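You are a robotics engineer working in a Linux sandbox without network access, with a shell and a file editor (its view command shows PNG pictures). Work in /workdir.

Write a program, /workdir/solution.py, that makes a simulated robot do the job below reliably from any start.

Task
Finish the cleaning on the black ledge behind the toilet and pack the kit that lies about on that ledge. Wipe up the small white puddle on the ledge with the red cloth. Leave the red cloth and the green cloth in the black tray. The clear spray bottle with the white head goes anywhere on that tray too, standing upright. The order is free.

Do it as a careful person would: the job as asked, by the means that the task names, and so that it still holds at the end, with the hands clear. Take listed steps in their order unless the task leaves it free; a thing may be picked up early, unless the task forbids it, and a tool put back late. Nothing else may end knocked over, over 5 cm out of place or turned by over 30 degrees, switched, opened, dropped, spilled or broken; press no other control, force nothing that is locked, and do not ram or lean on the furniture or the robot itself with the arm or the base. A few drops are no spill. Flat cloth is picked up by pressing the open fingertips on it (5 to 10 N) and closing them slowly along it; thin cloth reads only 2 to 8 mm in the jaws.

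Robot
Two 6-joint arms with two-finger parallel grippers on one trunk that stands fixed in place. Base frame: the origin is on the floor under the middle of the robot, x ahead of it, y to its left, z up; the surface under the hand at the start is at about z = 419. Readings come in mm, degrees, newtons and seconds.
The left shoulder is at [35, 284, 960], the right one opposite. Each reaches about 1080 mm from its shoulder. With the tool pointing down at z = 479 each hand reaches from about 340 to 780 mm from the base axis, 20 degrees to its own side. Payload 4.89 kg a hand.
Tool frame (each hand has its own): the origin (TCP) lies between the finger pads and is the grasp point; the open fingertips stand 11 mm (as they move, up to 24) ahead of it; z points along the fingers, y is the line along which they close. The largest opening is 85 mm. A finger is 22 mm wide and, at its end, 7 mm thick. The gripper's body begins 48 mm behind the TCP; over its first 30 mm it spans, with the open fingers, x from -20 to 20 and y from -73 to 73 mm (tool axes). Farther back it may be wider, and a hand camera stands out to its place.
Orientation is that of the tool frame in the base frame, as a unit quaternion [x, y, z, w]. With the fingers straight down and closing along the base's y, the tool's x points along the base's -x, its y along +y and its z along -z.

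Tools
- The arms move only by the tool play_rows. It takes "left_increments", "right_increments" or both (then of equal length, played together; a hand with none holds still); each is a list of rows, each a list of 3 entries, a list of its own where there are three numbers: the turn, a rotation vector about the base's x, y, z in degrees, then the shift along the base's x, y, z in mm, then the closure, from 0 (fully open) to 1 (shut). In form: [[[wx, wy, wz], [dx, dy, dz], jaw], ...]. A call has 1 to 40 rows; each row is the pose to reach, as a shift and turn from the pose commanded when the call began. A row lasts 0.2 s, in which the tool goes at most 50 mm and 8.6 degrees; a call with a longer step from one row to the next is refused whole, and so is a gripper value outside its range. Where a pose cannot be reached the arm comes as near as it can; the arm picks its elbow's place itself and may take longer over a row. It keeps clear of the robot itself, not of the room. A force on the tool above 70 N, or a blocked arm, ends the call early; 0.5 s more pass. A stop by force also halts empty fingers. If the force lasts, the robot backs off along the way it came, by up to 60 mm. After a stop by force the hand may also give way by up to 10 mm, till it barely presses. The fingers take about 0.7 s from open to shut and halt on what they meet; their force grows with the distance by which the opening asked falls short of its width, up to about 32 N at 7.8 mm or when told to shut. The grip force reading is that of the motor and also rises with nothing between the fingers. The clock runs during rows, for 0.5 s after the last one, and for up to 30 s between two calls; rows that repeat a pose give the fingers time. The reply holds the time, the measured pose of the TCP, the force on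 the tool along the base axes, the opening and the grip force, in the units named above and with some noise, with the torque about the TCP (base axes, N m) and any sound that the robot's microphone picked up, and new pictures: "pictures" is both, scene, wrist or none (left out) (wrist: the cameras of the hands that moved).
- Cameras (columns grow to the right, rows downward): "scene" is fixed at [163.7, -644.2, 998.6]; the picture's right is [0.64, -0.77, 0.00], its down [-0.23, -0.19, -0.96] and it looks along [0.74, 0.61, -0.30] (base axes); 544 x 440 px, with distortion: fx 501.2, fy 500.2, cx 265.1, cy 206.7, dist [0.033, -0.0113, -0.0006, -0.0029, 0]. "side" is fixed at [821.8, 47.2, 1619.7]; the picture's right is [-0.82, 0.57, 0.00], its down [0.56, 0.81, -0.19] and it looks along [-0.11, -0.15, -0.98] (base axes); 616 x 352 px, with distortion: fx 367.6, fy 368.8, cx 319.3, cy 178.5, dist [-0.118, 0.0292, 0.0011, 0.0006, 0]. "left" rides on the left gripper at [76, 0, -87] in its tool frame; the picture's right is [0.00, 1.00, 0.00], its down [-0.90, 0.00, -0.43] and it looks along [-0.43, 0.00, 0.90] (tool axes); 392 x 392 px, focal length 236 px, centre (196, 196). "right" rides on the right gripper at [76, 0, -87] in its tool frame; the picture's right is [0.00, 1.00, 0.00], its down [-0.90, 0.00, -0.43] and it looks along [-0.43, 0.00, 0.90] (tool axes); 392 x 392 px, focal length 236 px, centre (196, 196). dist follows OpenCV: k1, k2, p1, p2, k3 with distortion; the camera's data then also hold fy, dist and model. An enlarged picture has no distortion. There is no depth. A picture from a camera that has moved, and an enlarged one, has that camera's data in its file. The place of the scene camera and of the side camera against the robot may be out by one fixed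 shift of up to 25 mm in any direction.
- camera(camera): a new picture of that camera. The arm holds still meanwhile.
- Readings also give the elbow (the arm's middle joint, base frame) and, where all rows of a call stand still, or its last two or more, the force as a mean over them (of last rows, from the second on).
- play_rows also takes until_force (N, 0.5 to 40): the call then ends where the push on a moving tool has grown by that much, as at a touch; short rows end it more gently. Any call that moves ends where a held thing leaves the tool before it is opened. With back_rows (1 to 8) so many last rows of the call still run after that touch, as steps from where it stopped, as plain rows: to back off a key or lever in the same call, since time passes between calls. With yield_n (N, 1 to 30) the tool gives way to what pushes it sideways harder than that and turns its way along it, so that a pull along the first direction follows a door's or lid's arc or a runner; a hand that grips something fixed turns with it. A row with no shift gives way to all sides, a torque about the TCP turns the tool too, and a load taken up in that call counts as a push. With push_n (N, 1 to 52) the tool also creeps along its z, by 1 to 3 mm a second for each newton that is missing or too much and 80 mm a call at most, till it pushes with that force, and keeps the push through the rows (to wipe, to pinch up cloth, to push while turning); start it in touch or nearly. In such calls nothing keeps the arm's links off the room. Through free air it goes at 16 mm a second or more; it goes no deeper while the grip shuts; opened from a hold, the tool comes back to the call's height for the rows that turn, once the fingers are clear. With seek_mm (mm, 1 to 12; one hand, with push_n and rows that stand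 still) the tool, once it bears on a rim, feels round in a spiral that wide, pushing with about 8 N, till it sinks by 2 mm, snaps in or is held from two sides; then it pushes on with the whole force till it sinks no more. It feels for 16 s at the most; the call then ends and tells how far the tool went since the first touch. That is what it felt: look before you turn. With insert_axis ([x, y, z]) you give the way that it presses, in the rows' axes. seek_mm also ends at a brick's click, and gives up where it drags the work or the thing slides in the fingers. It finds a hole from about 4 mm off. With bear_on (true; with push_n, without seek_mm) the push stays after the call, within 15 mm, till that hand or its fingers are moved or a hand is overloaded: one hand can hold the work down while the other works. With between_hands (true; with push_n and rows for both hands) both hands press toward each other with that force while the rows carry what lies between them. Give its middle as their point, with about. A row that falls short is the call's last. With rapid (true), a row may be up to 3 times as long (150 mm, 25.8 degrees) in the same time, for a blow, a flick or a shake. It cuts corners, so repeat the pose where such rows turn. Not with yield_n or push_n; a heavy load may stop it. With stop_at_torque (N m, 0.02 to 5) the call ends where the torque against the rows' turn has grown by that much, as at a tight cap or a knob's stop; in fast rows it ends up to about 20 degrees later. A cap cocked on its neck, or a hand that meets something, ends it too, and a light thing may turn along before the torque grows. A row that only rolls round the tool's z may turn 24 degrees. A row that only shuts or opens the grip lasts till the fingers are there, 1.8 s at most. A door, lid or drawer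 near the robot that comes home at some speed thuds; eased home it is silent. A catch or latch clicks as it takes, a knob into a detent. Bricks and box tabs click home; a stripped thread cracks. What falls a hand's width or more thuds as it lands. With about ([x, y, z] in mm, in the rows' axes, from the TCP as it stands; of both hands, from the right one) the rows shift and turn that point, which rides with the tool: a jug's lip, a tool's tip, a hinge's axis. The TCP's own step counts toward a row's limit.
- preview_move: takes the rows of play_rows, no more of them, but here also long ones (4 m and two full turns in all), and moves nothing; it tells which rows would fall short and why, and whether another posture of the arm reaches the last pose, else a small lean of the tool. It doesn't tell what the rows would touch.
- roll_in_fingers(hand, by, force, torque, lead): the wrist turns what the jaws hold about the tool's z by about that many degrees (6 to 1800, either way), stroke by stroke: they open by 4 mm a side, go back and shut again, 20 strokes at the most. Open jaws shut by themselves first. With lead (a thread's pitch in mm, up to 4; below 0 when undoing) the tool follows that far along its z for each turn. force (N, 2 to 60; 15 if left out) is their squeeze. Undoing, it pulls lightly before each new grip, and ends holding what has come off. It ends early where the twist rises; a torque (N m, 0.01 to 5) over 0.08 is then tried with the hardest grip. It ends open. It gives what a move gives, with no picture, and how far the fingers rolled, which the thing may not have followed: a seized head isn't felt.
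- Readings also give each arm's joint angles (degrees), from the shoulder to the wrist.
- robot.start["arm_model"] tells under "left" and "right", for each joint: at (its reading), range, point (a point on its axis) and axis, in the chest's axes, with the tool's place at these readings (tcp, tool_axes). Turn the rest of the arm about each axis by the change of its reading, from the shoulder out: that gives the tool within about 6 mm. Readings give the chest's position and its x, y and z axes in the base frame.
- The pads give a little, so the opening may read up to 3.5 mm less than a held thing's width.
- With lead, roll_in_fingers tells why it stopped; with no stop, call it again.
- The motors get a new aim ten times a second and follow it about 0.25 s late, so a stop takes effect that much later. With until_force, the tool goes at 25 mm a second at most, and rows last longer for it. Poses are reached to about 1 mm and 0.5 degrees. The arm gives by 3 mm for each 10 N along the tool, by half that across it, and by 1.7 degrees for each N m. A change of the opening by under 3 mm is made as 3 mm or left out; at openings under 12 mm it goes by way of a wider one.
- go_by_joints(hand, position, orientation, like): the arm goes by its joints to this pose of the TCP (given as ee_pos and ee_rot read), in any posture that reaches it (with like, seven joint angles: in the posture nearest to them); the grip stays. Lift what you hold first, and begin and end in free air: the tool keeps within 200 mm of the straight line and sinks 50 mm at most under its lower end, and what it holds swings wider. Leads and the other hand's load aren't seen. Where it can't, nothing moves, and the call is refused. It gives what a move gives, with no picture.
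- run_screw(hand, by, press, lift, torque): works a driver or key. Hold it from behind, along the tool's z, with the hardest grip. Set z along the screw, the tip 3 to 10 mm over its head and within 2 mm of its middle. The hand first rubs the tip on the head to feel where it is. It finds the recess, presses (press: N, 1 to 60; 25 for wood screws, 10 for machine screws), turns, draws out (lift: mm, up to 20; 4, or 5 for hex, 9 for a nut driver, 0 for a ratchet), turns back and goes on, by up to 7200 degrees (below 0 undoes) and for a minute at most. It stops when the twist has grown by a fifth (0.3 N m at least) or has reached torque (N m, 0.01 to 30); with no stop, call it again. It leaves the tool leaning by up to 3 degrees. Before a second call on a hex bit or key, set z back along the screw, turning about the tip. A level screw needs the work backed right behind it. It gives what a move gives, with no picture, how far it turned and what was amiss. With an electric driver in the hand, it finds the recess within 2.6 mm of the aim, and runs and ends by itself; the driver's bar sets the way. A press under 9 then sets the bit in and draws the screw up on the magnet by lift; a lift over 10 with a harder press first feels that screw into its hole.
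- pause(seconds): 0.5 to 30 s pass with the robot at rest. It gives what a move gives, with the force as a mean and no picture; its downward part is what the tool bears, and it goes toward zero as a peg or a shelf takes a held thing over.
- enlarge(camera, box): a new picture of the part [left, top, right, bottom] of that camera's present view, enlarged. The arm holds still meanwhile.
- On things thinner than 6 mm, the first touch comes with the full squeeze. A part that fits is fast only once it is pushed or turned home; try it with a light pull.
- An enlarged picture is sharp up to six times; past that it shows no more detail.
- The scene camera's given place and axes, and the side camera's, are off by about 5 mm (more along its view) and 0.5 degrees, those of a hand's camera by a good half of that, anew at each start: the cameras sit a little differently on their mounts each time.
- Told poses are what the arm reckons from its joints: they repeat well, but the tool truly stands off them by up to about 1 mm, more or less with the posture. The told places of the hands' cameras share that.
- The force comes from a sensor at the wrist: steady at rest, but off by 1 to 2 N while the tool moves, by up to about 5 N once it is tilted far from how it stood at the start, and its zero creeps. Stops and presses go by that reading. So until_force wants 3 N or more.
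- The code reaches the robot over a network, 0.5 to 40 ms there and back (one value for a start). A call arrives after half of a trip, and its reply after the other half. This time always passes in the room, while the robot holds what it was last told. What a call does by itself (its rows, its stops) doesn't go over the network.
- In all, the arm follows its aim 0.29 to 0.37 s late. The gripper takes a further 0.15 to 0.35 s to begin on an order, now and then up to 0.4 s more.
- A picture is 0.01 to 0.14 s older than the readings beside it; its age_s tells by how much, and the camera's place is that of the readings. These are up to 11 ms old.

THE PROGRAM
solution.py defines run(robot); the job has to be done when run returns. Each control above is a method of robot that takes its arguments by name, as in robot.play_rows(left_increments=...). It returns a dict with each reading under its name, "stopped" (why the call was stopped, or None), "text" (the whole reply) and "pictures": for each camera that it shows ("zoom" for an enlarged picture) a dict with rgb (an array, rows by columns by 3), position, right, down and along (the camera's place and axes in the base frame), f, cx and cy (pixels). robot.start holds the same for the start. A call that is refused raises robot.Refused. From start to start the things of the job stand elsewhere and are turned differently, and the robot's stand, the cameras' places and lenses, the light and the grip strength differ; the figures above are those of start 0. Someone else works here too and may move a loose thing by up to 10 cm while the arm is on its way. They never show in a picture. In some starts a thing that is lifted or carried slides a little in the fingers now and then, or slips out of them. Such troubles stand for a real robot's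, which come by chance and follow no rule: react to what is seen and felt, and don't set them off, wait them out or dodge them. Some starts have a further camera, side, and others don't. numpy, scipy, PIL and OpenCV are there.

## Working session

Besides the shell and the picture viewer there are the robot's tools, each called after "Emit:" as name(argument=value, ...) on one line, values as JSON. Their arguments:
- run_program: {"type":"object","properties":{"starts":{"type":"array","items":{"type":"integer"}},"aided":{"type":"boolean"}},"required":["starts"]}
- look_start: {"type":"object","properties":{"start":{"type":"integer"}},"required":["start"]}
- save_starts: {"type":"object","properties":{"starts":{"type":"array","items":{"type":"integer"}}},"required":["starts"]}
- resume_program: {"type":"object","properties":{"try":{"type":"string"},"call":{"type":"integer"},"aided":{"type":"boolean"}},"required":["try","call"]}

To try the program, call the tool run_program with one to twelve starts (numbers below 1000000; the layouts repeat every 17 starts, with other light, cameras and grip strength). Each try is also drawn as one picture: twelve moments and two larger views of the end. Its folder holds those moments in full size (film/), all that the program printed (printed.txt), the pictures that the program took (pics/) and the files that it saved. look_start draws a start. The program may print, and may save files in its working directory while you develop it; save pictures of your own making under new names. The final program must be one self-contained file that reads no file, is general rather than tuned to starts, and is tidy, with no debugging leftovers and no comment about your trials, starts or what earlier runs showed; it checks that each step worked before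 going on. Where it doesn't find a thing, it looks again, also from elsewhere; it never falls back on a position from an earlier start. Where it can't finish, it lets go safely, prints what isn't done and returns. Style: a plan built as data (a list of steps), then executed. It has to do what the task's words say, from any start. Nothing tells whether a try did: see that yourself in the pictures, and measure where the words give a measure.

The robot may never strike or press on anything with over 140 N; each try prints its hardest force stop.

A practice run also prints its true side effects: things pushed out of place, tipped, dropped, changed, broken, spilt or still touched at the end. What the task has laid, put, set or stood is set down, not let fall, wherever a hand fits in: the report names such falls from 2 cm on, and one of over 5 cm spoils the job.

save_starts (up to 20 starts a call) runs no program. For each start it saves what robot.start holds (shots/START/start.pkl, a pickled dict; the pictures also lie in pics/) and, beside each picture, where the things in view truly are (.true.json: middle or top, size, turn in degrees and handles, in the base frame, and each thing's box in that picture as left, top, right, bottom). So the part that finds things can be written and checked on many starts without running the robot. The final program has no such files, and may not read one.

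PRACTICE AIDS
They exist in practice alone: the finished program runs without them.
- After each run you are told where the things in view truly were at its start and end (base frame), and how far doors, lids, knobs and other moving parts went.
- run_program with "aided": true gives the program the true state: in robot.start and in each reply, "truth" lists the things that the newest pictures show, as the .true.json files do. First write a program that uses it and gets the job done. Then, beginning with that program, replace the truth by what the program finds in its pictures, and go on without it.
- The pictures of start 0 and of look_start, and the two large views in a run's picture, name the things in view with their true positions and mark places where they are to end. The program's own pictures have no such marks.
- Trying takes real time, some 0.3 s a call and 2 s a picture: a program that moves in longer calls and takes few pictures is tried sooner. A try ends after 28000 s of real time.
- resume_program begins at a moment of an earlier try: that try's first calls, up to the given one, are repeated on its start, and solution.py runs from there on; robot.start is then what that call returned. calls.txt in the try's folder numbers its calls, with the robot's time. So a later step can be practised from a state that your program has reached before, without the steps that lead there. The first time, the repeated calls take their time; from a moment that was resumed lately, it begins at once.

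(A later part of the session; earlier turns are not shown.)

Emit:
run_program(starts=[53,54,55,56,58,67,57,59,60,61,62,63])

```text
start 53: the program ran to its end; ended at 221 s after 127 calls; force stops 0; side effects: none; picture: runs/010_start53/film.png
truly, at the start (base frame, mm): cleaning cloth middle [810.0, -191.0, 595.0], its own corners [[737.0, -140.0, 591.0], [736.0, -151.0, 591.0], [736.0, -149.0, 595.0], [742.0, -140.0, 596.0]], 27% lying open; tray middle [769.0, 242.0, 597.0], turned 79.0 degrees; cleaning cloth middle [814.0, -413.0, 598.0], its own corners [[759.0, -313.0, 591.0], [757.0, -329.0, 596.0], [742.0, -327.0, 599.0], [767.0, -317.0, 605.0]], 28% lying open; plain spray bottle middle [820.0, -285.0, 671.0], turned -90.0 degrees; plain spray head middle [820.0, -279.0, 695.0], turned -90.0 degrees; plain spray trigger middle [820.0, -260.0, 763.0], turned to -0.0 degrees (shut 0.0, open 22.0); flush button middle [835.0, -190.0, 998.0], slid to -0.0 (shut 0.0, open 12.0); hand spray trigger middle [710.0, 202.0, 465.0], turned to -0.0 degrees (shut 0.0, open 10.0); hand spray middle [668.0, 202.0, 445.0], turned -90.0 degrees
truly, at the end (base frame, mm): cleaning cloth middle [813.0, 298.0, 611.0], its own corners [[745.0, 322.0, 597.0], [755.0, 329.0, 595.0], [759.0, 338.0, 596.0], [773.0, 352.0, 594.0]], 19% lying open; tray middle [769.0, 242.0, 597.0], turned 79.0 degrees; cleaning cloth middle [728.0, 210.0, 614.0], its own corners [[678.0, 268.0, 599.0], [679.0, 262.0, 602.0], [664.0, 266.0, 608.0], [692.0, 279.0, 607.0]], 19% lying open; plain spray bottle middle [816.0, 150.0, 675.0], turned -90.0 degrees; plain spray trigger middle [816.0, 175.0, 767.0], turned to -0.0 degrees (shut 0.0, open 22.0); plain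 spray head middle [816.0, 156.0, 699.0], turned -90.0 degrees; flush button middle [835.0, -190.0, 998.0], slid to -0.0 (shut 0.0, open 12.0); hand spray middle [668.0, 202.0, 445.0], turned -90.0 degrees; hand spray trigger middle [710.0, 202.0, 465.0], turned to -0.0 degrees (shut 0.0, open 10.0)
truly, parts that move: plain spray trigger turns from 0 (shut) to 22 (open) degrees: -0 at the start, -0 to -0 on the way, -0 at the end; flush button slides from 0 (shut) to 12 (open) mm: -0 at the start, -0 to -0 on the way, -0 at the end; hand spray trigger turns from 0 (shut) to 10 (open) degrees: -0 at the start, -0 to -0 on the way, -0 at the end; toilet lid turns from 0 (shut) to 99 (open) degrees: -0 at the start, -0 to -0 on the way, -0 at the end; angle valve knob turns from 0 (shut) to 90 (open) degrees: 90 at the start, 90 to 90 on the way, 90 at the end; toilet seat turns from 0 (shut) to 97 (open) degrees: -0 at the start, -0 to -0 on the way, -0 at the end
All done.

start 54: the program ran to its end; ended at 303 s after 181 calls; force stops 0; side effects: none; picture: runs/010_start54/film.png
truly, at the start (base frame, mm): cleaning cloth middle [960.0, -141.0, 595.0], its own corners [[887.0, -90.0, 591.0], [886.0, -101.0, 591.0], [886.0, -99.0, 595.0], [892.0, -90.0, 596.0]], 27% lying open; tray middle [919.0, 270.0, 597.0], turned -2.0 degrees; cleaning cloth middle [964.0, -363.0, 598.0], its own corners [[909.0, -263.0, 591.0], [907.0, -279.0, 596.0], [892.0, -277.0, 599.0], [917.0, -267.0, 605.0]], 28% lying open; plain spray bottle middle [970.0, -235.0, 671.0], turned -90.0 degrees; plain spray head middle [970.0, -229.0, 695.0], turned -90.0 degrees; plain spray trigger middle [970.0, -210.0, 763.0], turned to -0.0 degrees (shut 0.0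, open 22.0); flush button middle [985.0, -140.0, 998.0], slid to -0.0 (shut 0.0, open 12.0); hand spray middle [818.0, 252.0, 445.0], turned -90.0 degrees; hand spray trigger middle [860.0, 252.0, 465.0], turned to -0.0 degrees (shut 0.0, open 10.0)
truly, at the end (base frame, mm): cleaning cloth middle [979.0, 319.0, 614.0], its own corners [[914.0, 348.0, 595.0], [919.0, 358.0, 608.0], [919.0, 362.0, 612.0], [925.0, 361.0, 606.0]], 15% lying open; tray middle [919.0, 270.0, 597.0], turned -2.0 degrees; cleaning cloth middle [879.0, 250.0, 618.0], its own corners [[865.0, 256.0, 617.0], [839.0, 307.0, 595.0], [825.0, 315.0, 599.0], [852.0, 318.0, 598.0]], 18% lying open; plain spray bottle middle [988.0, 209.0, 675.0], turned -71.0 degrees; plain spray trigger middle [980.0, 232.0, 767.0], turned to -0.0 degrees (shut 0.0, open 22.0); plain spray head middle [986.0, 214.0, 699.0], turned -71.0 degrees; flush button middle [985.0, -140.0, 998.0], slid to -0.0 (shut 0.0, open 12.0); hand spray middle [818.0, 252.0, 445.0], turned -90.0 degrees; hand spray trigger middle [860.0, 252.0, 465.0], turned to -0.0 degrees (shut 0.0, open 10.0)
truly, parts that move: plain spray trigger turns from 0 (shut) to 22 (open) degrees: -0 at the start, -0 to -0 on the way, -0 at the end; flush button slides from 0 (shut) to 12 (open) mm: -0 at the start, -0 to -0 on the way, -0 at the end; hand spray trigger turns from 0 (shut) to 10 (open) degrees: -0 at the start, -0 to -0 on the way, -0 at the end; toilet lid turns from 0 (shut) to 99 (open) degrees: -0 at the start, -0 to -0 on the way, -0 at the end; toilet seat turns from 0 (shut) to 97 (open) degrees: -0 at the start, -0 to -0 on the way, -0 at the end; angle valve knob turns from 0 (shut) to 90 (open) degrees: 90 at the start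, 90 to 90 on the way, 90 at the end
  setback: the spray bottle slipped out of the fingers
  setback: the green cloth did not end up within the tray
All done.

start 55: the program ran to its end; ended at 254 s after 148 calls; force stops 0; side effects: none; picture: runs/010_start55/film.png
truly, at the start (base frame, mm): cleaning cloth middle [910.0, -141.0, 595.0], its own corners [[837.0, -89.0, 591.0], [836.0, -101.0, 591.0], [836.0, -99.0, 595.0], [842.0, -89.0, 596.0]], 27% lying open; tray middle [869.0, 223.0, 597.0], turned -103.0 degrees; cleaning cloth middle [914.0, -363.0, 598.0], its own corners [[859.0, -263.0, 591.0], [857.0, -278.0, 596.0], [842.0, -277.0, 599.0], [867.0, -267.0, 605.0]], 28% lying open; plain spray bottle middle [920.0, -235.0, 671.0], turned -90.0 degrees; plain spray head middle [920.0, -229.0, 695.0], turned -90.0 degrees; plain spray trigger middle [920.0, -210.0, 763.0], turned to -0.0 degrees (shut 0.0, open 22.0); squeegee middle [690.0, -760.0, 812.0], turned -2.0 degrees; flush button middle [935.0, -140.0, 998.0], slid to -0.0 (shut 0.0, open 12.0); hand spray middle [768.0, 252.0, 445.0], turned -90.0 degrees; funnel middle [915.0, -735.0, 844.0], turned -90.0 degrees; hand spray trigger middle [810.0, 252.0, 465.0], turned to -0.0 degrees (shut 0.0, open 10.0)
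truly, at the end (base frame, mm): cleaning cloth middle [830.0, 180.0, 607.0], its own corners [[765.0, 156.0, 595.0], [770.0, 152.0, 597.0], [766.0, 154.0, 601.0], [762.0, 166.0, 600.0]], 20% lying open; tray middle [869.0, 223.0, 597.0], turned -103.0 degrees; cleaning cloth middle [912.0, 255.0, 615.0], its own corners [[896.0, 249.0, 595.0], [864.0, 315.0, 595.0], [850.0, 320.0, 599.0], [879.0, 326.0, 600.0]], 20% lying open; plain spray bottle middle [901.0, 130.0, 675.0], turned -74.0 degrees; plain spray trigger middle [894.0, 154.0, 767.0], turned to -0.0 degrees (shut 0.0, open 22.0); plain spray head middle [899.0, 136.0, 699.0], turned -74.0 degrees; flush button middle [935.0, -140.0, 998.0], slid to -0.0 (shut 0.0, open 12.0); hand spray middle [768.0, 252.0, 445.0], turned -90.0 degrees; hand spray trigger middle [810.0, 252.0, 465.0], turned to -0.0 degrees (shut 0.0, open 10.0)
truly, parts that move: plain spray trigger turns from 0 (shut) to 22 (open) degrees: -0 at the start, -0 to -0 on the way, -0 at the end; flush button slides from 0 (shut) to 12 (open) mm: -0 at the start, -0 to -0 on the way, -0 at the end; hand spray trigger turns from 0 (shut) to 10 (open) degrees: -0 at the start, -0 to -0 on the way, -0 at the end; toilet lid turns from 0 (shut) to 99 (open) degrees: -0 at the start, -0 to -0 on the way, -0 at the end; toilet seat turns from 0 (shut) to 97 (open) degrees: -0 at the start, -0 to -0 on the way, -0 at the end; angle valve knob turns from 0 (shut) to 90 (open) degrees: 90 at the start, 90 to 90 on the way, 90 at the end
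  setback: the tray is no longer where it was
  setback: the green cloth is no longer where it was
All done.

start 56: the program ran to its end; ended at 374 s after 255 calls; force stops 0; side effects: ledge green cloth on the floor; picture: runs/010_start56/film.png
truly, at the start (base frame, mm): cleaning cloth middle [810.0, -191.0, 595.0], its own corners [[737.0, -140.0, 591.0], [736.0, -151.0, 591.0], [736.0, -149.0, 595.0], [742.0, -140.0, 596.0]], 27% lying open; tray middle [775.0, 221.0, 597.0], turned -101.0 degrees; cleaning cloth middle [814.0, -413.0, 598.0], its own corners [[759.0, -313.0, 591.0], [757.0, -329.0, 596.0], [742.0, -327.0, 599.0], [767.0, -317.0, 605.0]], 28% lying open; plain spray bottle middle [820.0, -285.0, 671.0], turned -90.0 degrees; plain spray head middle [820.0, -279.0, 695.0], turned -90.0 degrees; plain spray trigger middle [820.0, -260.0, 763.0], turned to -0.0 degrees (shut 0.0, open 22.0); flush button middle [835.0, -190.0, 998.0], slid to -0.0 (shut 0.0, open 12.0); hand spray middle [668.0, 202.0, 445.0], turned -90.0 degrees; hand spray trigger middle [710.0, 202.0, 465.0], turned to -0.0 degrees (shut 0.0, open 10.0)
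truly, at the end (base frame, mm): cleaning cloth middle [781.0, 162.0, 607.0], its own corners [[727.0, 207.0, 595.0], [717.0, 195.0, 597.0], [716.0, 199.0, 598.0], [723.0, 205.0, 598.0]], 20% lying open; tray middle [775.0, 221.0, 597.0], turned -101.0 degrees; cleaning cloth middle [670.0, -9.0, 30.0], its own corners [[725.0, 74.0, 2.0], [725.0, 55.0, 2.0], [720.0, 7.0, 2.0], [663.0, -28.0, 2.0]], 17% lying open; plain spray bottle middle [850.0, 269.0, 675.0], turned -59.0 degrees; plain spray trigger middle [837.0, 290.0, 767.0], turned to -0.0 degrees (shut 0.0, open 22.0); plain spray head middle [847.0, 274.0, 699.0], turned -59.0 degrees; flush button middle [835.0, -190.0, 998.0], slid to -0.0 (shut 0.0, open 12.0); hand spray middle [668.0, 202.0, 445.0], turned -90.0 degrees; hand spray trigger middle [710.0, 202.0, 465.0], turned to -0.0 degrees (shut 0.0, open 10.0)
truly, parts that move: plain spray trigger turns from 0 (shut) to 22 (open) degrees: -0 at the start, -0 to -0 on the way, -0 at the end; flush button slides from 0 (shut) to 12 (open) mm: -0 at the start, -0 to -0 on the way, -0 at the end; hand spray trigger turns from 0 (shut) to 10 (open) degrees: -0 at the start, -0 to -0 on the way, -0 at the end; toilet lid turns from 0 (shut) to 99 (open) degrees: -0 at the start, -0 to -0 on the way, -0 at the end; toilet seat turns from 0 (shut) to 97 (open) degrees: -0 at the start, -0 to -0 on the way, -0 at the end; angle valve knob turns from 0 (shut) to 90 (open) degrees: 90 at the start, 90 to 90 on the way, 90 at the end
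  setback: the green cloth slipped out of the fingers
  setback: the green cloth was not found on the ledge or the tray
  setback: the green cloth was not found on the ledge or the tray
  setback: the green cloth was not found on the ledge or the tray
  setback: the green cloth was not found on the ledge or the tray
  setback: the green cloth was not found on the ledge or the tray
  setback: the green cloth was not found on the ledge or the tray
  setback: the green cloth was not found on the ledge or the tray
  setback: the green cloth was not found on the ledge or the tray
  setback: the green cloth was not found on the ledge or the tray
  setback: the green cloth was not found on the ledge or the tray
  setback: the green cloth was not found on the ledge or the tray
NOT DONE: lay the green cloth in the tray

start 58: the program ran to its end; ended at 335 s after 211 calls; force stops 0; side effects: none; picture: runs/010_start58/film.png
truly, at the start (base frame, mm): cleaning cloth middle [910.0, -241.0, 595.0], its own corners [[837.0, -189.0, 591.0], [836.0, -201.0, 591.0], [836.0, -199.0, 595.0], [842.0, -189.0, 596.0]], 27% lying open; tray middle [892.0, 117.0, 597.0], turned -90.0 degrees; cleaning cloth middle [914.0, -463.0, 598.0], its own corners [[859.0, -363.0, 591.0], [857.0, -378.0, 596.0], [842.0, -377.0, 599.0], [867.0, -367.0, 605.0]], 28% lying open; plain spray bottle middle [920.0, -335.0, 671.0], turned -90.0 degrees; plain spray head middle [920.0, -329.0, 695.0], turned -90.0 degrees; plain spray trigger middle [920.0, -310.0, 763.0], turned to -0.0 degrees (shut 0.0, open 22.0); flush button middle [935.0, -240.0, 998.0], slid to -0.0 (shut 0.0, open 12.0); squeegee middle [690.0, -860.0, 812.0], turned -2.0 degrees
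truly, at the end (base frame, mm): cleaning cloth middle [914.0, 178.0, 613.0], its own corners [[850.0, 205.0, 596.0], [850.0, 206.0, 617.0], [847.0, 209.0, 624.0], [852.0, 211.0, 620.0]], 16% lying open; tray middle [892.0, 117.0, 597.0], turned -90.0 degrees; cleaning cloth middle [743.0, -105.0, 433.0], its own corners [[832.0, -25.0, 398.0], [799.0, -36.0, 407.0], [783.0, -53.0, 396.0], [722.0, -41.0, 397.0]], 28% lying open; plain spray bottle middle [951.0, 38.0, 675.0], turned -86.0 degrees; flush button middle [935.0, -240.0, 998.0], slid to -0.0 (shut 0.0, open 12.0); plain spray trigger middle [949.0, 63.0, 767.0], turned to -0.0 degrees (shut 0.0, open 22.0); plain spray head middle [950.0, 44.0, 699.0], turned -86.0 degrees; hand spray middle [768.0, 152.0, 445.0], turned -90.0 degrees; hand spray trigger middle [810.0, 152.0, 465.0], turned to -0.0 degrees (shut 0.0, open 10.0)
truly, parts that move: plain spray trigger turns from 0 (shut) to 22 (open) degrees: -0 at the start, -0 to -0 on the way, -0 at the end; flush button slides from 0 (shut) to 12 (open) mm: -0 at the start, -0 to -0 on the way, -0 at the end; hand spray trigger turns from 0 (shut) to 10 (open) degrees: -0 at the start, -0 to -0 on the way, -0 at the end; toilet lid turns from 0 (shut) to 99 (open) degrees: -0 at the start, -0 to -0 on the way, -0 at the end; toilet seat turns from 0 (shut) to 97 (open) degrees: -0 at the start, -0 to -0 on the way, -0 at the end; angle valve knob turns from 0 (shut) to 90 (open) degrees: 90 at the start, 90 to 90 on the way, 90 at the end
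  setback: the green cloth slipped out of the fingers
  setback: no hand reaches the tray with the green cloth
  setback: no hand reaches the tray with the green cloth
  setback: no hand reaches the tray with the green cloth
  setback: no hand reaches the tray with the green cloth
  setback: no hand reaches the tray with the green cloth
  setback: no hand reaches the tray with the green cloth
  setback: no hand reaches the tray with the green cloth
  setback: no hand reaches the tray with the green cloth
  setback: no hand reaches the tray with the green cloth
NOT DONE: lay the green cloth in the tray

start 67: the program ran to its end; ended at 274 s after 162 calls; force stops 0; side effects: none; picture: runs/010_start67/film.png
truly, at the start (base frame, mm): cleaning cloth middle [960.0, -91.0, 595.0], its own corners [[887.0, -40.0, 591.0], [886.0, -51.0, 591.0], [886.0, -49.0, 595.0], [892.0, -40.0, 596.0]], 27% lying open; tray middle [925.0, 266.0, 597.0], turned 95.0 degrees; cleaning cloth middle [964.0, -313.0, 598.0], its own corners [[909.0, -213.0, 591.0], [907.0, -229.0, 596.0], [892.0, -227.0, 599.0], [917.0, -217.0, 605.0]], 28% lying open; plain spray bottle middle [970.0, -185.0, 671.0], turned -90.0 degrees; hand spray middle [818.0, 302.0, 445.0], turned -90.0 degrees; plain spray head middle [970.0, -179.0, 695.0], turned -90.0 degrees
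truly, at the end (base frame, mm): cleaning cloth middle [963.0, 205.0, 606.0], its own corners [[897.0, 196.0, 594.0], [898.0, 223.0, 595.0], [896.0, 247.0, 594.0], [902.0, 255.0, 594.0]], 23% lying open; tray middle [925.0, 266.0, 597.0], turned 95.0 degrees; cleaning cloth middle [890.0, 267.0, 618.0], its own corners [[831.0, 243.0, 601.0], [831.0, 243.0, 605.0], [820.0, 234.0, 612.0], [816.0, 266.0, 607.0]], 19% lying open; plain spray bottle middle [961.0, 315.0, 675.0], turned -84.0 degrees; plain spray head middle [961.0, 321.0, 699.0], turned -84.0 degrees; plain spray trigger middle [959.0, 340.0, 767.0], turned to -0.0 degrees (shut 0.0, open 22.0); flush button middle [985.0, -90.0, 998.0], slid to -0.0 (shut 0.0, open 12.0); hand spray middle [818.0, 302.0, 445.0], turned -90.0 degrees; hand spray trigger middle [860.0, 302.0, 465.0], turned to -0.0 degrees (shut 0.0, open 10.0)
truly, parts that move: plain spray trigger turns from 0 (shut) to 22 (open) degrees: -0 at the start, -0 to -0 on the way, -0 at the end; flush button slides from 0 (shut) to 12 (open) mm: -0 at the start, -0 to -0 on the way, -0 at the end; hand spray trigger turns from 0 (shut) to 10 (open) degrees: -0 at the start, -0 to -0 on the way, -0 at the end; toilet lid turns from 0 (shut) to 99 (open) degrees: -0 at the start, -0 to -0 on the way, -0 at the end; angle valve knob turns from 0 (shut) to 90 (open) degrees: 90 at the start, 90 to 90 on the way, 90 at the end; toilet seat turns from 0 (shut) to 97 (open) degrees: -0 at the start, -0 to -0 on the way, -0 at the end
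  setback: the red cloth slipped out of the fingers
All done.

start 57: the program ran to its end; ended at 243 s after 139 calls; force stops 0; side effects: none; picture: runs/010_start57/film.png
truly, at the start (base frame, mm): cleaning cloth middle [960.0, -141.0, 595.0], its own corners [[887.0, -89.0, 591.0], [886.0, -101.0, 591.0], [886.0, -99.0, 595.0], [892.0, -89.0, 596.0]], 27% lying open; tray middle [921.0, 206.0, 597.0], turned 179.0 degrees; cleaning cloth middle [964.0, -363.0, 598.0], its own corners [[909.0, -263.0, 591.0], [907.0, -278.0, 596.0], [892.0, -277.0, 599.0], [917.0, -267.0, 605.0]], 28% lying open; plain spray bottle middle [970.0, -235.0, 671.0], turned -90.0 degrees; plain spray head middle [970.0, -229.0, 695.0], turned -90.0 degrees; plain spray trigger middle [970.0, -210.0, 763.0], turned to -0.0 degrees (shut 0.0, open 22.0); flush button middle [985.0, -140.0, 998.0], slid to -0.0 (shut 0.0, open 12.0); squeegee middle [740.0, -760.0, 812.0], turned -2.0 degrees; hand spray middle [818.0, 252.0, 445.0], turned -90.0 degrees
truly, at the end (base frame, mm): cleaning cloth middle [977.0, 246.0, 605.0], its own corners [[912.0, 280.0, 594.0], [916.0, 299.0, 604.0], [915.0, 300.0, 608.0], [926.0, 309.0, 608.0]], 23% lying open; tray middle [921.0, 206.0, 597.0], turned 179.0 degrees; cleaning cloth middle [876.0, 189.0, 613.0], its own corners [[809.0, 228.0, 595.0], [811.0, 225.0, 600.0], [799.0, 231.0, 605.0], [814.0, 245.0, 603.0]], 21% lying open; plain spray bottle middle [990.0, 145.0, 675.0], turned -93.0 degrees; plain spray trigger middle [991.0, 170.0, 767.0], turned to -0.0 degrees (shut 0.0, open 22.0); plain spray head middle [990.0, 151.0, 699.0], turned -93.0 degrees; flush button middle [985.0, -140.0, 998.0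], slid to -0.0 (shut 0.0, open 12.0); hand spray middle [818.0, 252.0, 445.0], turned -90.0 degrees; hand spray trigger middle [860.0, 252.0, 465.0], turned to -0.0 degrees (shut 0.0, open 10.0)
truly, parts that move: plain spray trigger turns from 0 (shut) to 22 (open) degrees: -0 at the start, -0 to -0 on the way, -0 at the end; flush button slides from 0 (shut) to 12 (open) mm: -0 at the start, -0 to -0 on the way, -0 at the end; hand spray trigger turns from 0 (shut) to 10 (open) degrees: -0 at the start, -0 to -0 on the way, -0 at the end; toilet lid turns from 0 (shut) to 99 (open) degrees: -0 at the start, -0 to -0 on the way, -0 at the end; angle valve knob turns from 0 (shut) to 90 (open) degrees: 90 at the start, 90 to 90 on the way, 90 at the end; toilet seat turns from 0 (shut) to 97 (open) degrees: -0 at the start, -0 to -0 on the way, -0 at the end
All done.

start 59: the program ran to its end; ended at 209 s after 125 calls; force stops 0; side effects: none; picture: runs/010_start59/film.png
truly, at the start (base frame, mm): cleaning cloth middle [910.0, -241.0, 595.0], its own corners [[837.0, -189.0, 591.0], [836.0, -201.0, 591.0], [836.0, -199.0, 595.0], [842.0, -189.0, 596.0]], 27% lying open; tray middle [885.0, 105.0, 597.0], turned -94.0 degrees; cleaning cloth middle [914.0, -463.0, 598.0], its own corners [[859.0, -363.0, 591.0], [857.0, -378.0, 596.0], [842.0, -377.0, 599.0], [867.0, -367.0, 605.0]], 28% lying open; plain spray bottle middle [920.0, -335.0, 671.0], turned -90.0 degrees; plain spray head middle [920.0, -329.0, 695.0], turned -90.0 degrees; plain spray trigger middle [920.0, -310.0, 763.0], turned to -0.0 degrees (shut 0.0, open 22.0); flush button middle [935.0, -240.0, 998.0], slid to -0.0 (shut 0.0, open 12.0); hand spray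 middle [768.0, 152.0, 445.0], turned -90.0 degrees
truly, at the end (base frame, mm): cleaning cloth middle [920.0, 172.0, 608.0], its own corners [[859.0, 205.0, 594.0], [872.0, 223.0, 598.0], [869.0, 227.0, 605.0], [875.0, 227.0, 601.0]], 18% lying open; tray middle [885.0, 105.0, 597.0], turned -94.0 degrees; cleaning cloth middle [853.0, 87.0, 614.0], its own corners [[822.0, 116.0, 596.0], [819.0, 159.0, 603.0], [805.0, 164.0, 605.0], [834.0, 167.0, 623.0]], 19% lying open; plain spray bottle middle [935.0, 21.0, 675.0], turned -90.0 degrees; flush button middle [935.0, -240.0, 998.0], slid to -0.0 (shut 0.0, open 12.0); plain spray trigger middle [934.0, 46.0, 767.0], turned to -0.0 degrees (shut 0.0, open 22.0); plain spray head middle [935.0, 27.0, 699.0], turned -90.0 degrees; hand spray middle [768.0, 152.0, 445.0], turned -90.0 degrees; hand spray trigger middle [810.0, 152.0, 465.0], turned to -0.0 degrees (shut 0.0, open 10.0)
truly, parts that move: plain spray trigger turns from 0 (shut) to 22 (open) degrees: -0 at the start, -0 to -0 on the way, -0 at the end; flush button slides from 0 (shut) to 12 (open) mm: -0 at the start, -0 to -0 on the way, -0 at the end; hand spray trigger turns from 0 (shut) to 10 (open) degrees: -0 at the start, -0 to -0 on the way, -0 at the end; toilet lid turns from 0 (shut) to 99 (open) degrees: -0 at the start, -0 to -0 on the way, -0 at the end; toilet seat turns from 0 (shut) to 97 (open) degrees: -0 at the start, -0 to -0 on the way, -0 at the end; angle valve knob turns from 0 (shut) to 90 (open) degrees: 90 at the start, 90 to 90 on the way, 90 at the end
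All done.

start 60: the program ran to its end; ended at 213 s after 127 calls; force stops 0; side effects: none; picture: runs/010_start60/film.png
truly, at the start (base frame, mm): cleaning cloth middle [860.0, -191.0, 595.0], its own corners [[787.0, -140.0, 591.0], [786.0, -151.0, 591.0], [786.0, -149.0, 595.0], [792.0, -140.0, 596.0]], 27% lying open; tray middle [816.0, 199.0, 597.0], turned -106.0 degrees; cleaning cloth middle [864.0, -413.0, 598.0], its own corners [[809.0, -313.0, 591.0], [807.0, -329.0, 596.0], [792.0, -327.0, 599.0], [817.0, -317.0, 605.0]], 28% lying open; plain spray bottle middle [870.0, -285.0, 671.0], turned -90.0 degrees; plain spray head middle [870.0, -279.0, 695.0], turned -90.0 degrees; plain spray trigger middle [870.0, -260.0, 763.0], turned to -0.0 degrees (shut 0.0, open 22.0); flush button middle [885.0, -190.0, 998.0], slid to -0.0 (shut 0.0, open 12.0); hand spray trigger middle [760.0, 202.0, 465.0], turned to -0.0 degrees (shut 0.0, open 10.0); hand spray middle [718.0, 202.0, 445.0], turned -90.0 degrees
truly, at the end (base frame, mm): cleaning cloth middle [864.0, 249.0, 610.0], its own corners [[802.0, 279.0, 594.0], [812.0, 292.0, 594.0], [819.0, 298.0, 595.0], [836.0, 312.0, 594.0]], 20% lying open; tray middle [816.0, 199.0, 597.0], turned -106.0 degrees; cleaning cloth middle [788.0, 166.0, 615.0], its own corners [[749.0, 192.0, 596.0], [752.0, 232.0, 599.0], [736.0, 237.0, 602.0], [762.0, 241.0, 606.0]], 20% lying open; plain spray bottle middle [860.0, 105.0, 675.0], turned -90.0 degrees; plain spray trigger middle [860.0, 130.0, 767.0], turned to -0.0 degrees (shut 0.0, open 22.0); plain spray head middle [860.0, 111.0, 699.0], turned -90.0 degrees; flush button middle [885.0, -190.0, 998.0], slid to -0.0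 (shut 0.0, open 12.0); hand spray middle [718.0, 202.0, 445.0], turned -90.0 degrees; hand spray trigger middle [760.0, 202.0, 465.0], turned to -0.0 degrees (shut 0.0, open 10.0)
truly, parts that move: plain spray trigger turns from 0 (shut) to 22 (open) degrees: -0 at the start, -0 to -0 on the way, -0 at the end; flush button slides from 0 (shut) to 12 (open) mm: -0 at the start, -0 to -0 on the way, -0 at the end; hand spray trigger turns from 0 (shut) to 10 (open) degrees: -0 at the start, -0 to -0 on the way, -0 at the end; toilet lid turns from 0 (shut) to 99 (open) degrees: -0 at the start, -0 to -0 on the way, -0 at the end; angle valve knob turns from 0 (shut) to 90 (open) degrees: 90 at the start, 90 to 90 on the way, 90 at the end; toilet seat turns from 0 (shut) to 97 (open) degrees: -0 at the start, -0 to -0 on the way, -0 at the end
All done.

start 61: the program ran to its end; ended at 209 s after 128 calls; force stops 0; side effects: none; picture: runs/010_start61/film.png
truly, at the start (base frame, mm): cleaning cloth middle [910.0, -191.0, 595.0], its own corners [[837.0, -140.0, 591.0], [836.0, -151.0, 591.0], [836.0, -149.0, 595.0], [842.0, -140.0, 596.0]], 27% lying open; tray middle [882.0, 170.0, 597.0], turned -97.0 degrees; cleaning cloth middle [914.0, -413.0, 598.0], its own corners [[859.0, -313.0, 591.0], [857.0, -329.0, 596.0], [842.0, -327.0, 599.0], [867.0, -317.0, 605.0]], 28% lying open; plain spray bottle middle [920.0, -285.0, 671.0], turned -90.0 degrees; plain spray head middle [920.0, -279.0, 695.0], turned -90.0 degrees; plain spray trigger middle [920.0, -260.0, 763.0], turned to -0.0 degrees (shut 0.0, open 22.0); flush button middle [935.0, -190.0, 998.0], slid to -0.0 (shut 0.0, open 12.0)
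truly, at the end (base frame, mm): cleaning cloth middle [921.0, 235.0, 611.0], its own corners [[856.0, 257.0, 594.0], [863.0, 271.0, 596.0], [864.0, 276.0, 603.0], [873.0, 282.0, 598.0]], 18% lying open; tray middle [882.0, 170.0, 597.0], turned -97.0 degrees; cleaning cloth middle [855.0, 134.0, 613.0], its own corners [[799.0, 187.0, 596.0], [800.0, 177.0, 600.0], [786.0, 185.0, 605.0], [811.0, 197.0, 605.0]], 20% lying open; plain spray bottle middle [936.0, 85.0, 675.0], turned -73.0 degrees; plain spray trigger middle [929.0, 109.0, 767.0], turned to -0.0 degrees (shut 0.0, open 22.0); flush button middle [935.0, -190.0, 998.0], slid to -0.0 (shut 0.0, open 12.0); plain spray head middle [934.0, 91.0, 699.0], turned -73.0 degrees; hand spray middle [768.0, 202.0, 445.0], turned -90.0 degrees; hand spray trigger middle [810.0, 202.0, 465.0], turned to -0.0 degrees (shut 0.0, open 10.0)
truly, parts that move: plain spray trigger turns from 0 (shut) to 22 (open) degrees: -0 at the start, -0 to -0 on the way, -0 at the end; flush button slides from 0 (shut) to 12 (open) mm: -0 at the start, -0 to -0 on the way, -0 at the end; hand spray trigger turns from 0 (shut) to 10 (open) degrees: -0 at the start, -0 to -0 on the way, -0 at the end; toilet lid turns from 0 (shut) to 99 (open) degrees: -0 at the start, -0 to -0 on the way, -0 at the end; toilet seat turns from 0 (shut) to 97 (open) degrees: -0 at the start, -0 to -0 on the way, -0 at the end; angle valve knob turns from 0 (shut) to 90 (open) degrees: 90 at the start, 90 to 90 on the way, 90 at the end
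All done.

start 62: the program ran to its end; ended at 222 s after 129 calls; force stops 0; side effects: none; picture: runs/010_start62/film.png
truly, at the start (base frame, mm): cleaning cloth middle [910.0, -141.0, 595.0], its own corners [[837.0, -90.0, 591.0], [836.0, -101.0, 591.0], [836.0, -99.0, 595.0], [842.0, -90.0, 596.0]], 27% lying open; tray middle [879.0, 224.0, 597.0], turned 96.0 degrees; cleaning cloth middle [914.0, -363.0, 598.0], its own corners [[859.0, -263.0, 591.0], [857.0, -279.0, 596.0], [842.0, -277.0, 599.0], [867.0, -267.0, 605.0]], 28% lying open; plain spray bottle middle [920.0, -235.0, 671.0], turned -90.0 degrees; plain spray head middle [920.0, -229.0, 695.0], turned -90.0 degrees; plain spray trigger middle [920.0, -210.0, 763.0], turned to -0.0 degrees (shut 0.0, open 22.0); flush button middle [935.0, -140.0, 998.0], slid to -0.0 (shut 0.0, open 12.0); hand spray middle [768.0, 252.0, 445.0], turned -90.0 degrees; hand spray trigger middle [810.0, 252.0, 465.0], turned to -0.0 degrees (shut 0.0, open 10.0)
truly, at the end (base frame, mm): cleaning cloth middle [845.0, 190.0, 610.0], its own corners [[782.0, 159.0, 608.0], [782.0, 160.0, 610.0], [778.0, 163.0, 614.0], [780.0, 168.0, 608.0]], 19% lying open; tray middle [879.0, 224.0, 597.0], turned 96.0 degrees; cleaning cloth middle [915.0, 274.0, 620.0], its own corners [[891.0, 247.0, 595.0], [859.0, 279.0, 595.0], [832.0, 304.0, 597.0], [856.0, 324.0, 599.0]], 18% lying open; plain spray bottle middle [912.0, 151.0, 675.0], turned -67.0 degrees; plain spray trigger middle [902.0, 174.0, 767.0], turned to -0.0 degrees (shut 0.0, open 22.0); plain spray head middle [909.0, 157.0, 699.0], turned -67.0 degrees; flush button middle [935.0, -140.0, 998.0], slid to -0.0 (shut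 0.0, open 12.0); hand spray middle [768.0, 252.0, 445.0], turned -90.0 degrees; hand spray trigger middle [810.0, 252.0, 465.0], turned to -0.0 degrees (shut 0.0, open 10.0)
truly, parts that move: plain spray trigger turns from 0 (shut) to 22 (open) degrees: -0 at the start, -0 to -0 on the way, -0 at the end; flush button slides from 0 (shut) to 12 (open) mm: -0 at the start, -0 to -0 on the way, -0 at the end; hand spray trigger turns from 0 (shut) to 10 (open) degrees: -0 at the start, -0 to -0 on the way, -0 at the end; toilet lid turns from 0 (shut) to 99 (open) degrees: -0 at the start, -0 to -0 on the way, -0 at the end; angle valve knob turns from 0 (shut) to 90 (open) degrees: 90 at the start, 90 to 90 on the way, 90 at the end; toilet seat turns from 0 (shut) to 97 (open) degrees: -0 at the start, -0 to -0 on the way, -0 at the end
All done.

start 63: the program ran to its end; ended at 191 s after 110 calls; force stops 0; side effects: none; picture: runs/010_start63/film.png
truly, at the start (base frame, mm): cleaning cloth middle [810.0, -191.0, 595.0], its own corners [[737.0, -140.0, 591.0], [736.0, -151.0, 591.0], [736.0, -149.0, 595.0], [742.0, -140.0, 596.0]], 27% lying open; tray middle [766.0, 209.0, 597.0], turned 99.0 degrees; cleaning cloth middle [814.0, -413.0, 598.0], its own corners [[759.0, -313.0, 591.0], [757.0, -329.0, 596.0], [742.0, -327.0, 599.0], [767.0, -317.0, 605.0]], 28% lying open; plain spray bottle middle [820.0, -285.0, 671.0], turned -90.0 degrees; plain spray head middle [820.0, -279.0, 695.0], turned -90.0 degrees; plain spray trigger middle [820.0, -260.0, 763.0], turned to -0.0 degrees (shut 0.0, open 22.0); flush button middle [835.0, -190.0, 998.0], slid to -0.0 (shut 0.0, open 12.0); hand spray trigger middle [710.0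, 202.0, 465.0], turned to -0.0 degrees (shut 0.0, open 10.0); hand spray middle [668.0, 202.0, 445.0], turned -90.0 degrees
truly, at the end (base frame, mm): cleaning cloth middle [777.0, 274.0, 606.0], its own corners [[709.0, 296.0, 594.0], [703.0, 293.0, 607.0], [701.0, 296.0, 608.0], [706.0, 303.0, 604.0]], 22% lying open; tray middle [766.0, 209.0, 597.0], turned 99.0 degrees; cleaning cloth middle [736.0, 167.0, 615.0], its own corners [[675.0, 223.0, 595.0], [678.0, 211.0, 601.0], [663.0, 214.0, 607.0], [690.0, 228.0, 608.0]], 18% lying open; plain spray bottle middle [838.0, 140.0, 675.0], turned -90.0 degrees; plain spray trigger middle [838.0, 165.0, 767.0], turned to -0.0 degrees (shut 0.0, open 22.0); plain spray head middle [838.0, 146.0, 699.0], turned -90.0 degrees; flush button middle [835.0, -190.0, 998.0], slid to -0.0 (shut 0.0, open 12.0); hand spray middle [668.0, 202.0, 445.0], turned -90.0 degrees; hand spray trigger middle [710.0, 202.0, 465.0], turned to -0.0 degrees (shut 0.0, open 10.0)
truly, parts that move: plain spray trigger turns from 0 (shut) to 22 (open) degrees: -0 at the start, -0 to -0 on the way, -0 at the end; flush button slides from 0 (shut) to 12 (open) mm: -0 at the start, -0 to -0 on the way, -0 at the end; hand spray trigger turns from 0 (shut) to 10 (open) degrees: -0 at the start, -0 to -0 on the way, -0 at the end; toilet lid turns from 0 (shut) to 99 (open) degrees: -0 at the start, -0 to -0 on the way, -0 at the end; angle valve knob turns from 0 (shut) to 90 (open) degrees: 90 at the start, 90 to 90 on the way, 90 at the end
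All done.
```

```bash
cd /workdir; for s in 56 58 67 54; do echo == $s; grep find_ledge runs/010_start$s/log.txt; grep -B7 -A9 "INJECT drop" runs/010_start$s/log.txt | cut -c8-170; done; echo; grep -A30 "INJECT tray" runs/010_start54/log.txt | cut -c8-170
```

```text
== 56
[   9]     find_ledge  Ledge(585.9 898.6 -499.6)
    find_cloth ['green'] Patch(c=[ 817.  -410.2] yaw=0 half=[66. 98.] anchor=[ 754.6 -410.2]), True
#86 t=145.4 r _p1<pinch<take n=5 [ 801.3 -408.1  634.1   25.    -0. ] F=[-2.2, 0.0, 0.6] o=85.2  
#87 t=147.3 r _p1<feel_down<pinch n=12 [ 802.2 -408.4  613.8   25.    -0. ] F=[-1.7, 0.1, 4.2] o=85.6 stopped in row 7 (right hand): the force on the tool changed 
#88 t=152.8 r _p1<grip<pinch n=11 [ 802.1 -408.3  624.8   25.2    0.2] F=[-1.1, -0.9, 8.0] o=16.0  
#89 t=154.4 r _p1<take<hold_with n=5 [ 800.8 -408.4  697.5   24.6   -0.2] F=[-0.9, -0.3, 0.2] o=15.6  
    packing ['green'] -1, [728.  260.4 641.9  30.    0. ]
#90 t=156.6 l _p1<travel<stand_by n=7 [471.5 433.1 855.8  28.2 -27.8] F=[0.9, -0.3, 1.0] o=85.2  
** INJECT drop green
#91 t=159.8 r _p1<travel<pack n=13 [746.  -42.9 704.6  27.5  -0.2] F=[-1.8, -0.4, 0.5] o=15.6  
#92 t=161.9 r _p1<travel<pack n=5 [745.9 -42.9 704.7  27.7  -0.2] F=[-1.7, -0.2, 1.0] o=33.6  
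#93 t=163.5 r _p1<travel<pack n=2 [745.9 -42.9 704.7  27.7  -0.2] F=[-1.9, -0.4, 0.6] o=0.0  
**   setback: the green cloth slipped out of the fingers
#94 t=165.0 r _p1<grip<still_holds n=4 [745.9 -42.9 704.7  27.7  -0.2] F=[-1.8, -0.1, 0.8] o=0.0  
#95 t=166.4 r _p1<grip<still_holds n=4 [745.9 -42.9 704.7  27.7  -0.2] F=[-1.9, -0.2, 1.0] o=0.0  
#96 t=168.8 r _p1<grip<release n=4 [745.9 -42.9 704.7  27.7  -0.2] F=[-1.7, -0.5, 0.7] o=42.8  
#97 t=170.5 r _p1<release<recover n=5 [726.  -43.  774.6  27.7  -0.2] F=[-1.1, -0.3, 0.8] o=42.8  
#98 t=172.5 r _p1<grip<release n=1 [725.8 -42.6 774.6  27.5  -0.1] F=[-1.4, -0.1, 1.0] o=85.2  
== 58
[   9]     find_ledge  Ledge(590.0 994.1 -550.2)
    find_cloth ['green'] Patch(c=[ 911.3 -462.6] yaw=2 half=[66.2 98.3] anchor=[ 848.1 -462.6]), True
#100 t=173.0 r _p1<pinch<take n=5 [ 897.7 -460.9  639.1   25.    -0.2] F=[-1.5, -1.1, 1.0] o=85.3  
#101 t=175.2 r _p1<feel_down<pinch n=12 [ 897.9 -461.4  612.9   25.    -0.2] F=[-1.6, -1.1, 4.3] o=85.6 stopped in row 8 (right hand): the force on the tool change
#102 t=180.1 r _p1<grip<pinch n=11 [ 898.5 -461.3  624.7   25.4   -0.3] F=[-1.4, 0.2, 8.3] o=17.3  
#103 t=182.0 r _p1<take<hold_with n=6 [ 896.  -460.5  702.    24.2   -0. ] F=[-1.4, -0.4, -0.5] o=16.5  
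    packing ['green'] -1, [845.  147.6 646.5  30.    0. ]
#104 t=184.0 l _p1<travel<stand_by n=6 [629.4 383.  859.3  27.9 -27.7] F=[1.0, -0.5, -1.1] o=84.8  
** INJECT drop green
#105 t=187.2 r _p1<travel<pack n=12 [ 839.7 -116.7  710.8   27.8   -0.1] F=[-1.5, -1.2, -0.2] o=16.5  
#106 t=189.3 r _p1<travel<pack n=5 [ 839.6 -116.8  710.8   27.8    0.1] F=[-1.7, -1.4, 0.2] o=34.3  
#107 t=190.8 r _p1<travel<pack n=2 [ 839.7 -116.8  710.8   27.8    0.1] F=[-1.6, -1.6, 0.3] o=0.0  
**   setback: the green cloth slipped out of the fingers
#108 t=192.2 r _p1<grip<still_holds n=4 [ 839.7 -116.8  710.8   27.8    0.1] F=[-1.5, -1.6, 0.2] o=0.0  
#109 t=193.7 r _p1<grip<still_holds n=4 [ 839.7 -116.8  710.8   27.8    0.1] F=[-1.6, -1.6, 0.3] o=0.0  
#110 t=196.4 r _p1<grip<release n=4 [ 839.5 -116.9  709.9   27.8    0.1] F=[-1.9, -1.3, 0.7] o=42.9  
#111 t=198.1 r _p1<release<recover n=5 [ 819.5 -117.1  780.6   27.8    0.1] F=[-1.4, -1.1, -0.1] o=42.9  
#112 t=199.6 r _p1<grip<release n=1 [ 819.5 -117.2  780.5   27.8    0.1] F=[-1.4, -1.0, -0.1] o=85.3  
== 67
[   8]     find_ledge  Ledge(591.6 1041.2 -403.0)
** lay the red cloth in the tray
#41 t=67.8 l _p1<travel<locate_tray n=5 [861.6 267.9 842.2  10.1  -0.1] F=[0.5, -0.1, -0.6] o=85.1  
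#42 look p13_l_locate_tray
    fit_tray  Tray([924.7 266.5] 95.4), 30.462975
    packing ['red'] 1, [927.4 213.5 639.6  25.    8. ]
    relay  [933.3  24.9 635.6  30.    8. ]
#43 t=72.1 l _p1<travel<stand_by n=7 [691.4 274.9 861.3  28.2 -28. ] F=[1.0, 0.9, 0.3] o=85.1  
** INJECT drop red
#44 t=73.3 r _p1<travel<hold_with n=3 [934.9 -18.3 689.7  30.3   4.8] F=[0.7, 0.0, 1.0] o=9.7  
#45 t=75.5 r _p1<travel<hold_with n=5 [934.7 -18.  689.7  30.2   4.6] F=[0.7, -0.2, 0.6] o=33.6  
#46 t=77.1 r _p1<travel<hold_with n=2 [934.7 -17.9 689.7  30.2   4.8] F=[0.4, -0.4, 0.9] o=0.0  
**   setback: the red cloth slipped out of the fingers
#47 t=78.6 r _p1<grip<still_holds n=4 [934.7 -17.9 689.7  30.2   4.8] F=[0.8, -0.4, 0.9] o=0.0  
#48 t=80.0 r _p1<grip<still_holds n=4 [934.7 -17.9 689.7  30.2   4.8] F=[0.5, -0.1, 0.8] o=0.0  
#49 t=82.4 r _p1<grip<release n=4 [934.7 -17.9 689.7  30.2   4.8] F=[0.6, -0.3, 0.5] o=42.8  
#50 t=84.0 r _p1<release<recover n=5 [914.7 -18.2 759.3  30.2   4.8] F=[0.6, 0.1, 0.7] o=42.8  
#51 t=86.0 r _p1<grip<release n=1 [914.7 -18.2 759.3  30.2   4.8] F=[0.8, 0.0, 0.6] o=85.1  
== 54
[   8]     find_ledge  Ledge(590.6 1041.9 -455.5)
    find_bottle  [ 968.1 -238.3  590.6]
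    find_bottle  [ 968.8 -237.7  590.6]
#80 t=132.5 r _p1<clasp<take n=8 [ 969.  -237.3  685.8   60.1    0.2] F=[-2.9, 3.5, -0.1] o=85.2  
#81 t=135.3 r _p1<grip<clasp n=6 [ 968.2 -237.4  686.1   60.1    0.3] F=[-3.5, 3.5, 0.4] o=44.9  
#82 t=136.3 r _p1<take<hold_with n=2 [ 969.6 -237.8  697.2   60.    -0.3] F=[-2.8, 3.2, -0.7] o=44.9  
    relay  [926.9  10.  685.6  60.    0. ]
#83 t=137.6 l _p1<travel<stand_by n=3 [691.7 259.6 860.5  28.1 -28. ] F=[0.4, 0.7, -3.5] o=85.2  
** INJECT drop bottle
#84 t=139.6 r _p1<travel<hold_with n=7 [ 946.6 -103.8  696.1   60.     0.2] F=[-2.3, 3.5, -1.2] o=44.9  
#85 t=141.8 r _p1<travel<hold_with n=5 [ 946.6 -103.9  695.8   60.1    0.2] F=[-2.3, 3.3, -0.4] o=84.8  
**   setback: the spray bottle slipped out of the fingers
#86 t=144.4 r _p1<grip<release n=5 [ 946.5 -103.9  696.1   60.     0.3] F=[-3.1, 3.5, 0.3] o=85.2  
#87 t=146.2 r _p1<release<_again n=6 [ 851.3 -104.8  750.6   60.1    0.3] F=[-2.5, 3.2, -0.8] o=85.2  
** stand the spray bottle on the tray
#88 t=148.6 r _p1<travel<stand_by n=9 [ 691.3 -119.9  861.    27.8   27.8] F=[-0.8, 1.3, -0.5] o=85.2  
#89 t=150.6 l _p1<travel<locate_tray n=7 [861.7 271.6 840.2  10.   -0.2] F=[0.0, -0.1, -0.8] o=85.2  
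#90 look p23_l_locate_tray

** INJECT tray green
    packing ['green'] 1, [855.1 218.9 647.1  25.    0. ]
#139 t=242.7 l _p1<travel<pack n=11 [855.  218.7 765.7  24.8  -0.2] F=[-0.3, 0.6, -3.7] o=16.8  
#140 t=244.3 r _p1<travel<stand_by n=5 [ 691.1 -120.3  860.3   28.2   28. ] F=[-1.2, 0.8, -0.3] o=85.2  
#141 look p35_r_check_tray
    fit_tray  Tray([921.9 260. ] 177.1), 20.563316
#142 t=247.2 l _p1<set_down<pack n=7 [855.2 219.2 677.2  25.2   0.4] F=[-0.4, 0.8, -2.9] o=16.8  
#143 t=249.0 l _p1<feel_down<set_down n=6 [855.1 219.4 647.1  25.2   0.4] F=[-0.3, 0.7, -2.6] o=16.8  
#144 t=251.4 l _p1<grip<release n=4 [855.1 219.4 647.1  25.1   0.4] F=[-0.4, 0.2, -2.5] o=42.8  
#145 t=253.0 l _p1<release<set_down n=5 [835.1 219.2 717.2  25.1   0.4] F=[-0.6, 0.1, -3.0] o=42.8  
#146 t=254.4 l _p1<grip<release n=1 [835.  219.1 717.3  25.1   0.4] F=[-0.7, 0.1, -3.0] o=84.8  
#147 t=256.0 l _p1<travel<locate_tray n=5 [862.  231.7 840.6   9.9  -0. ] F=[-0.1, 0.0, -2.1] o=84.8  
#148 look p36_l_locate_tray
    fit_tray  Tray([918.9 271.5] -0.9), 36.834293
#149 t=257.9 l _p1<travel<locate n=2 [862.1 219.6 840.5   9.9  -0. ] F=[-0.2, 0.5, -1.6] o=84.8  
#150 look p37_l_locate
    find_cloth ['green'] Patch(c=[875. 220.] yaw=0 half=[64. 76.] anchor=[813.9 220. ]), True
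**   setback: the green cloth did not end up within the tray
** lay the green cloth in the tray
#151 t=259.3 l _p1<travel<locate_tray n=3 [861.8 271.  840.2  10.4   0. ] F=[-0.8, -0.3, -2.5] o=84.8  
#152 look p38_l_locate_tray
    fit_tray  Tray([917.4 271. ] -1.6), 37.954376
#153 t=261.4 l _p1<travel<locate n=3 [862.3 219.9 841.    9.9  -0. ] F=[-0.7, 0.4, -1.5] o=84.8  
#154 look p39_l_locate
    find_cloth ['green'] Patch(c=[874.9 220.6] yaw=18 half=[66.1 74.6] anchor=[813.9 220.6]), True
    packing ['green'] 1, [863.1 262.1 647.1  25.    0. ]
#155 t=263.6 l _p1<travel<pinch n=5 [864.8 217.1 709.1  25.2  16.1] F=[-1.3, -0.1, -2.2] o=84.8  
#156 look p40_l_pinch
    find_cloth ['green'] Patch(c=[873.4 215.5] yaw=-27 half=[63.  67.5] anchor=[815.9 215.5]), True
#157 t=265.2 l _p1<pinch<take n=5 [886.1 216.3 642.8  24.9  16.1] F=[-1.2, -0.1, -2.1] o=84.8  
#158 t=266.9 l _p1<feel_down<pinch n=12 [886.1 216.2 627.3  24.9  16. ] F=[-1.4, 0.2, 1.2] o=85.2 stopped in row 6 (left hand): the force on the tool changed by as
```

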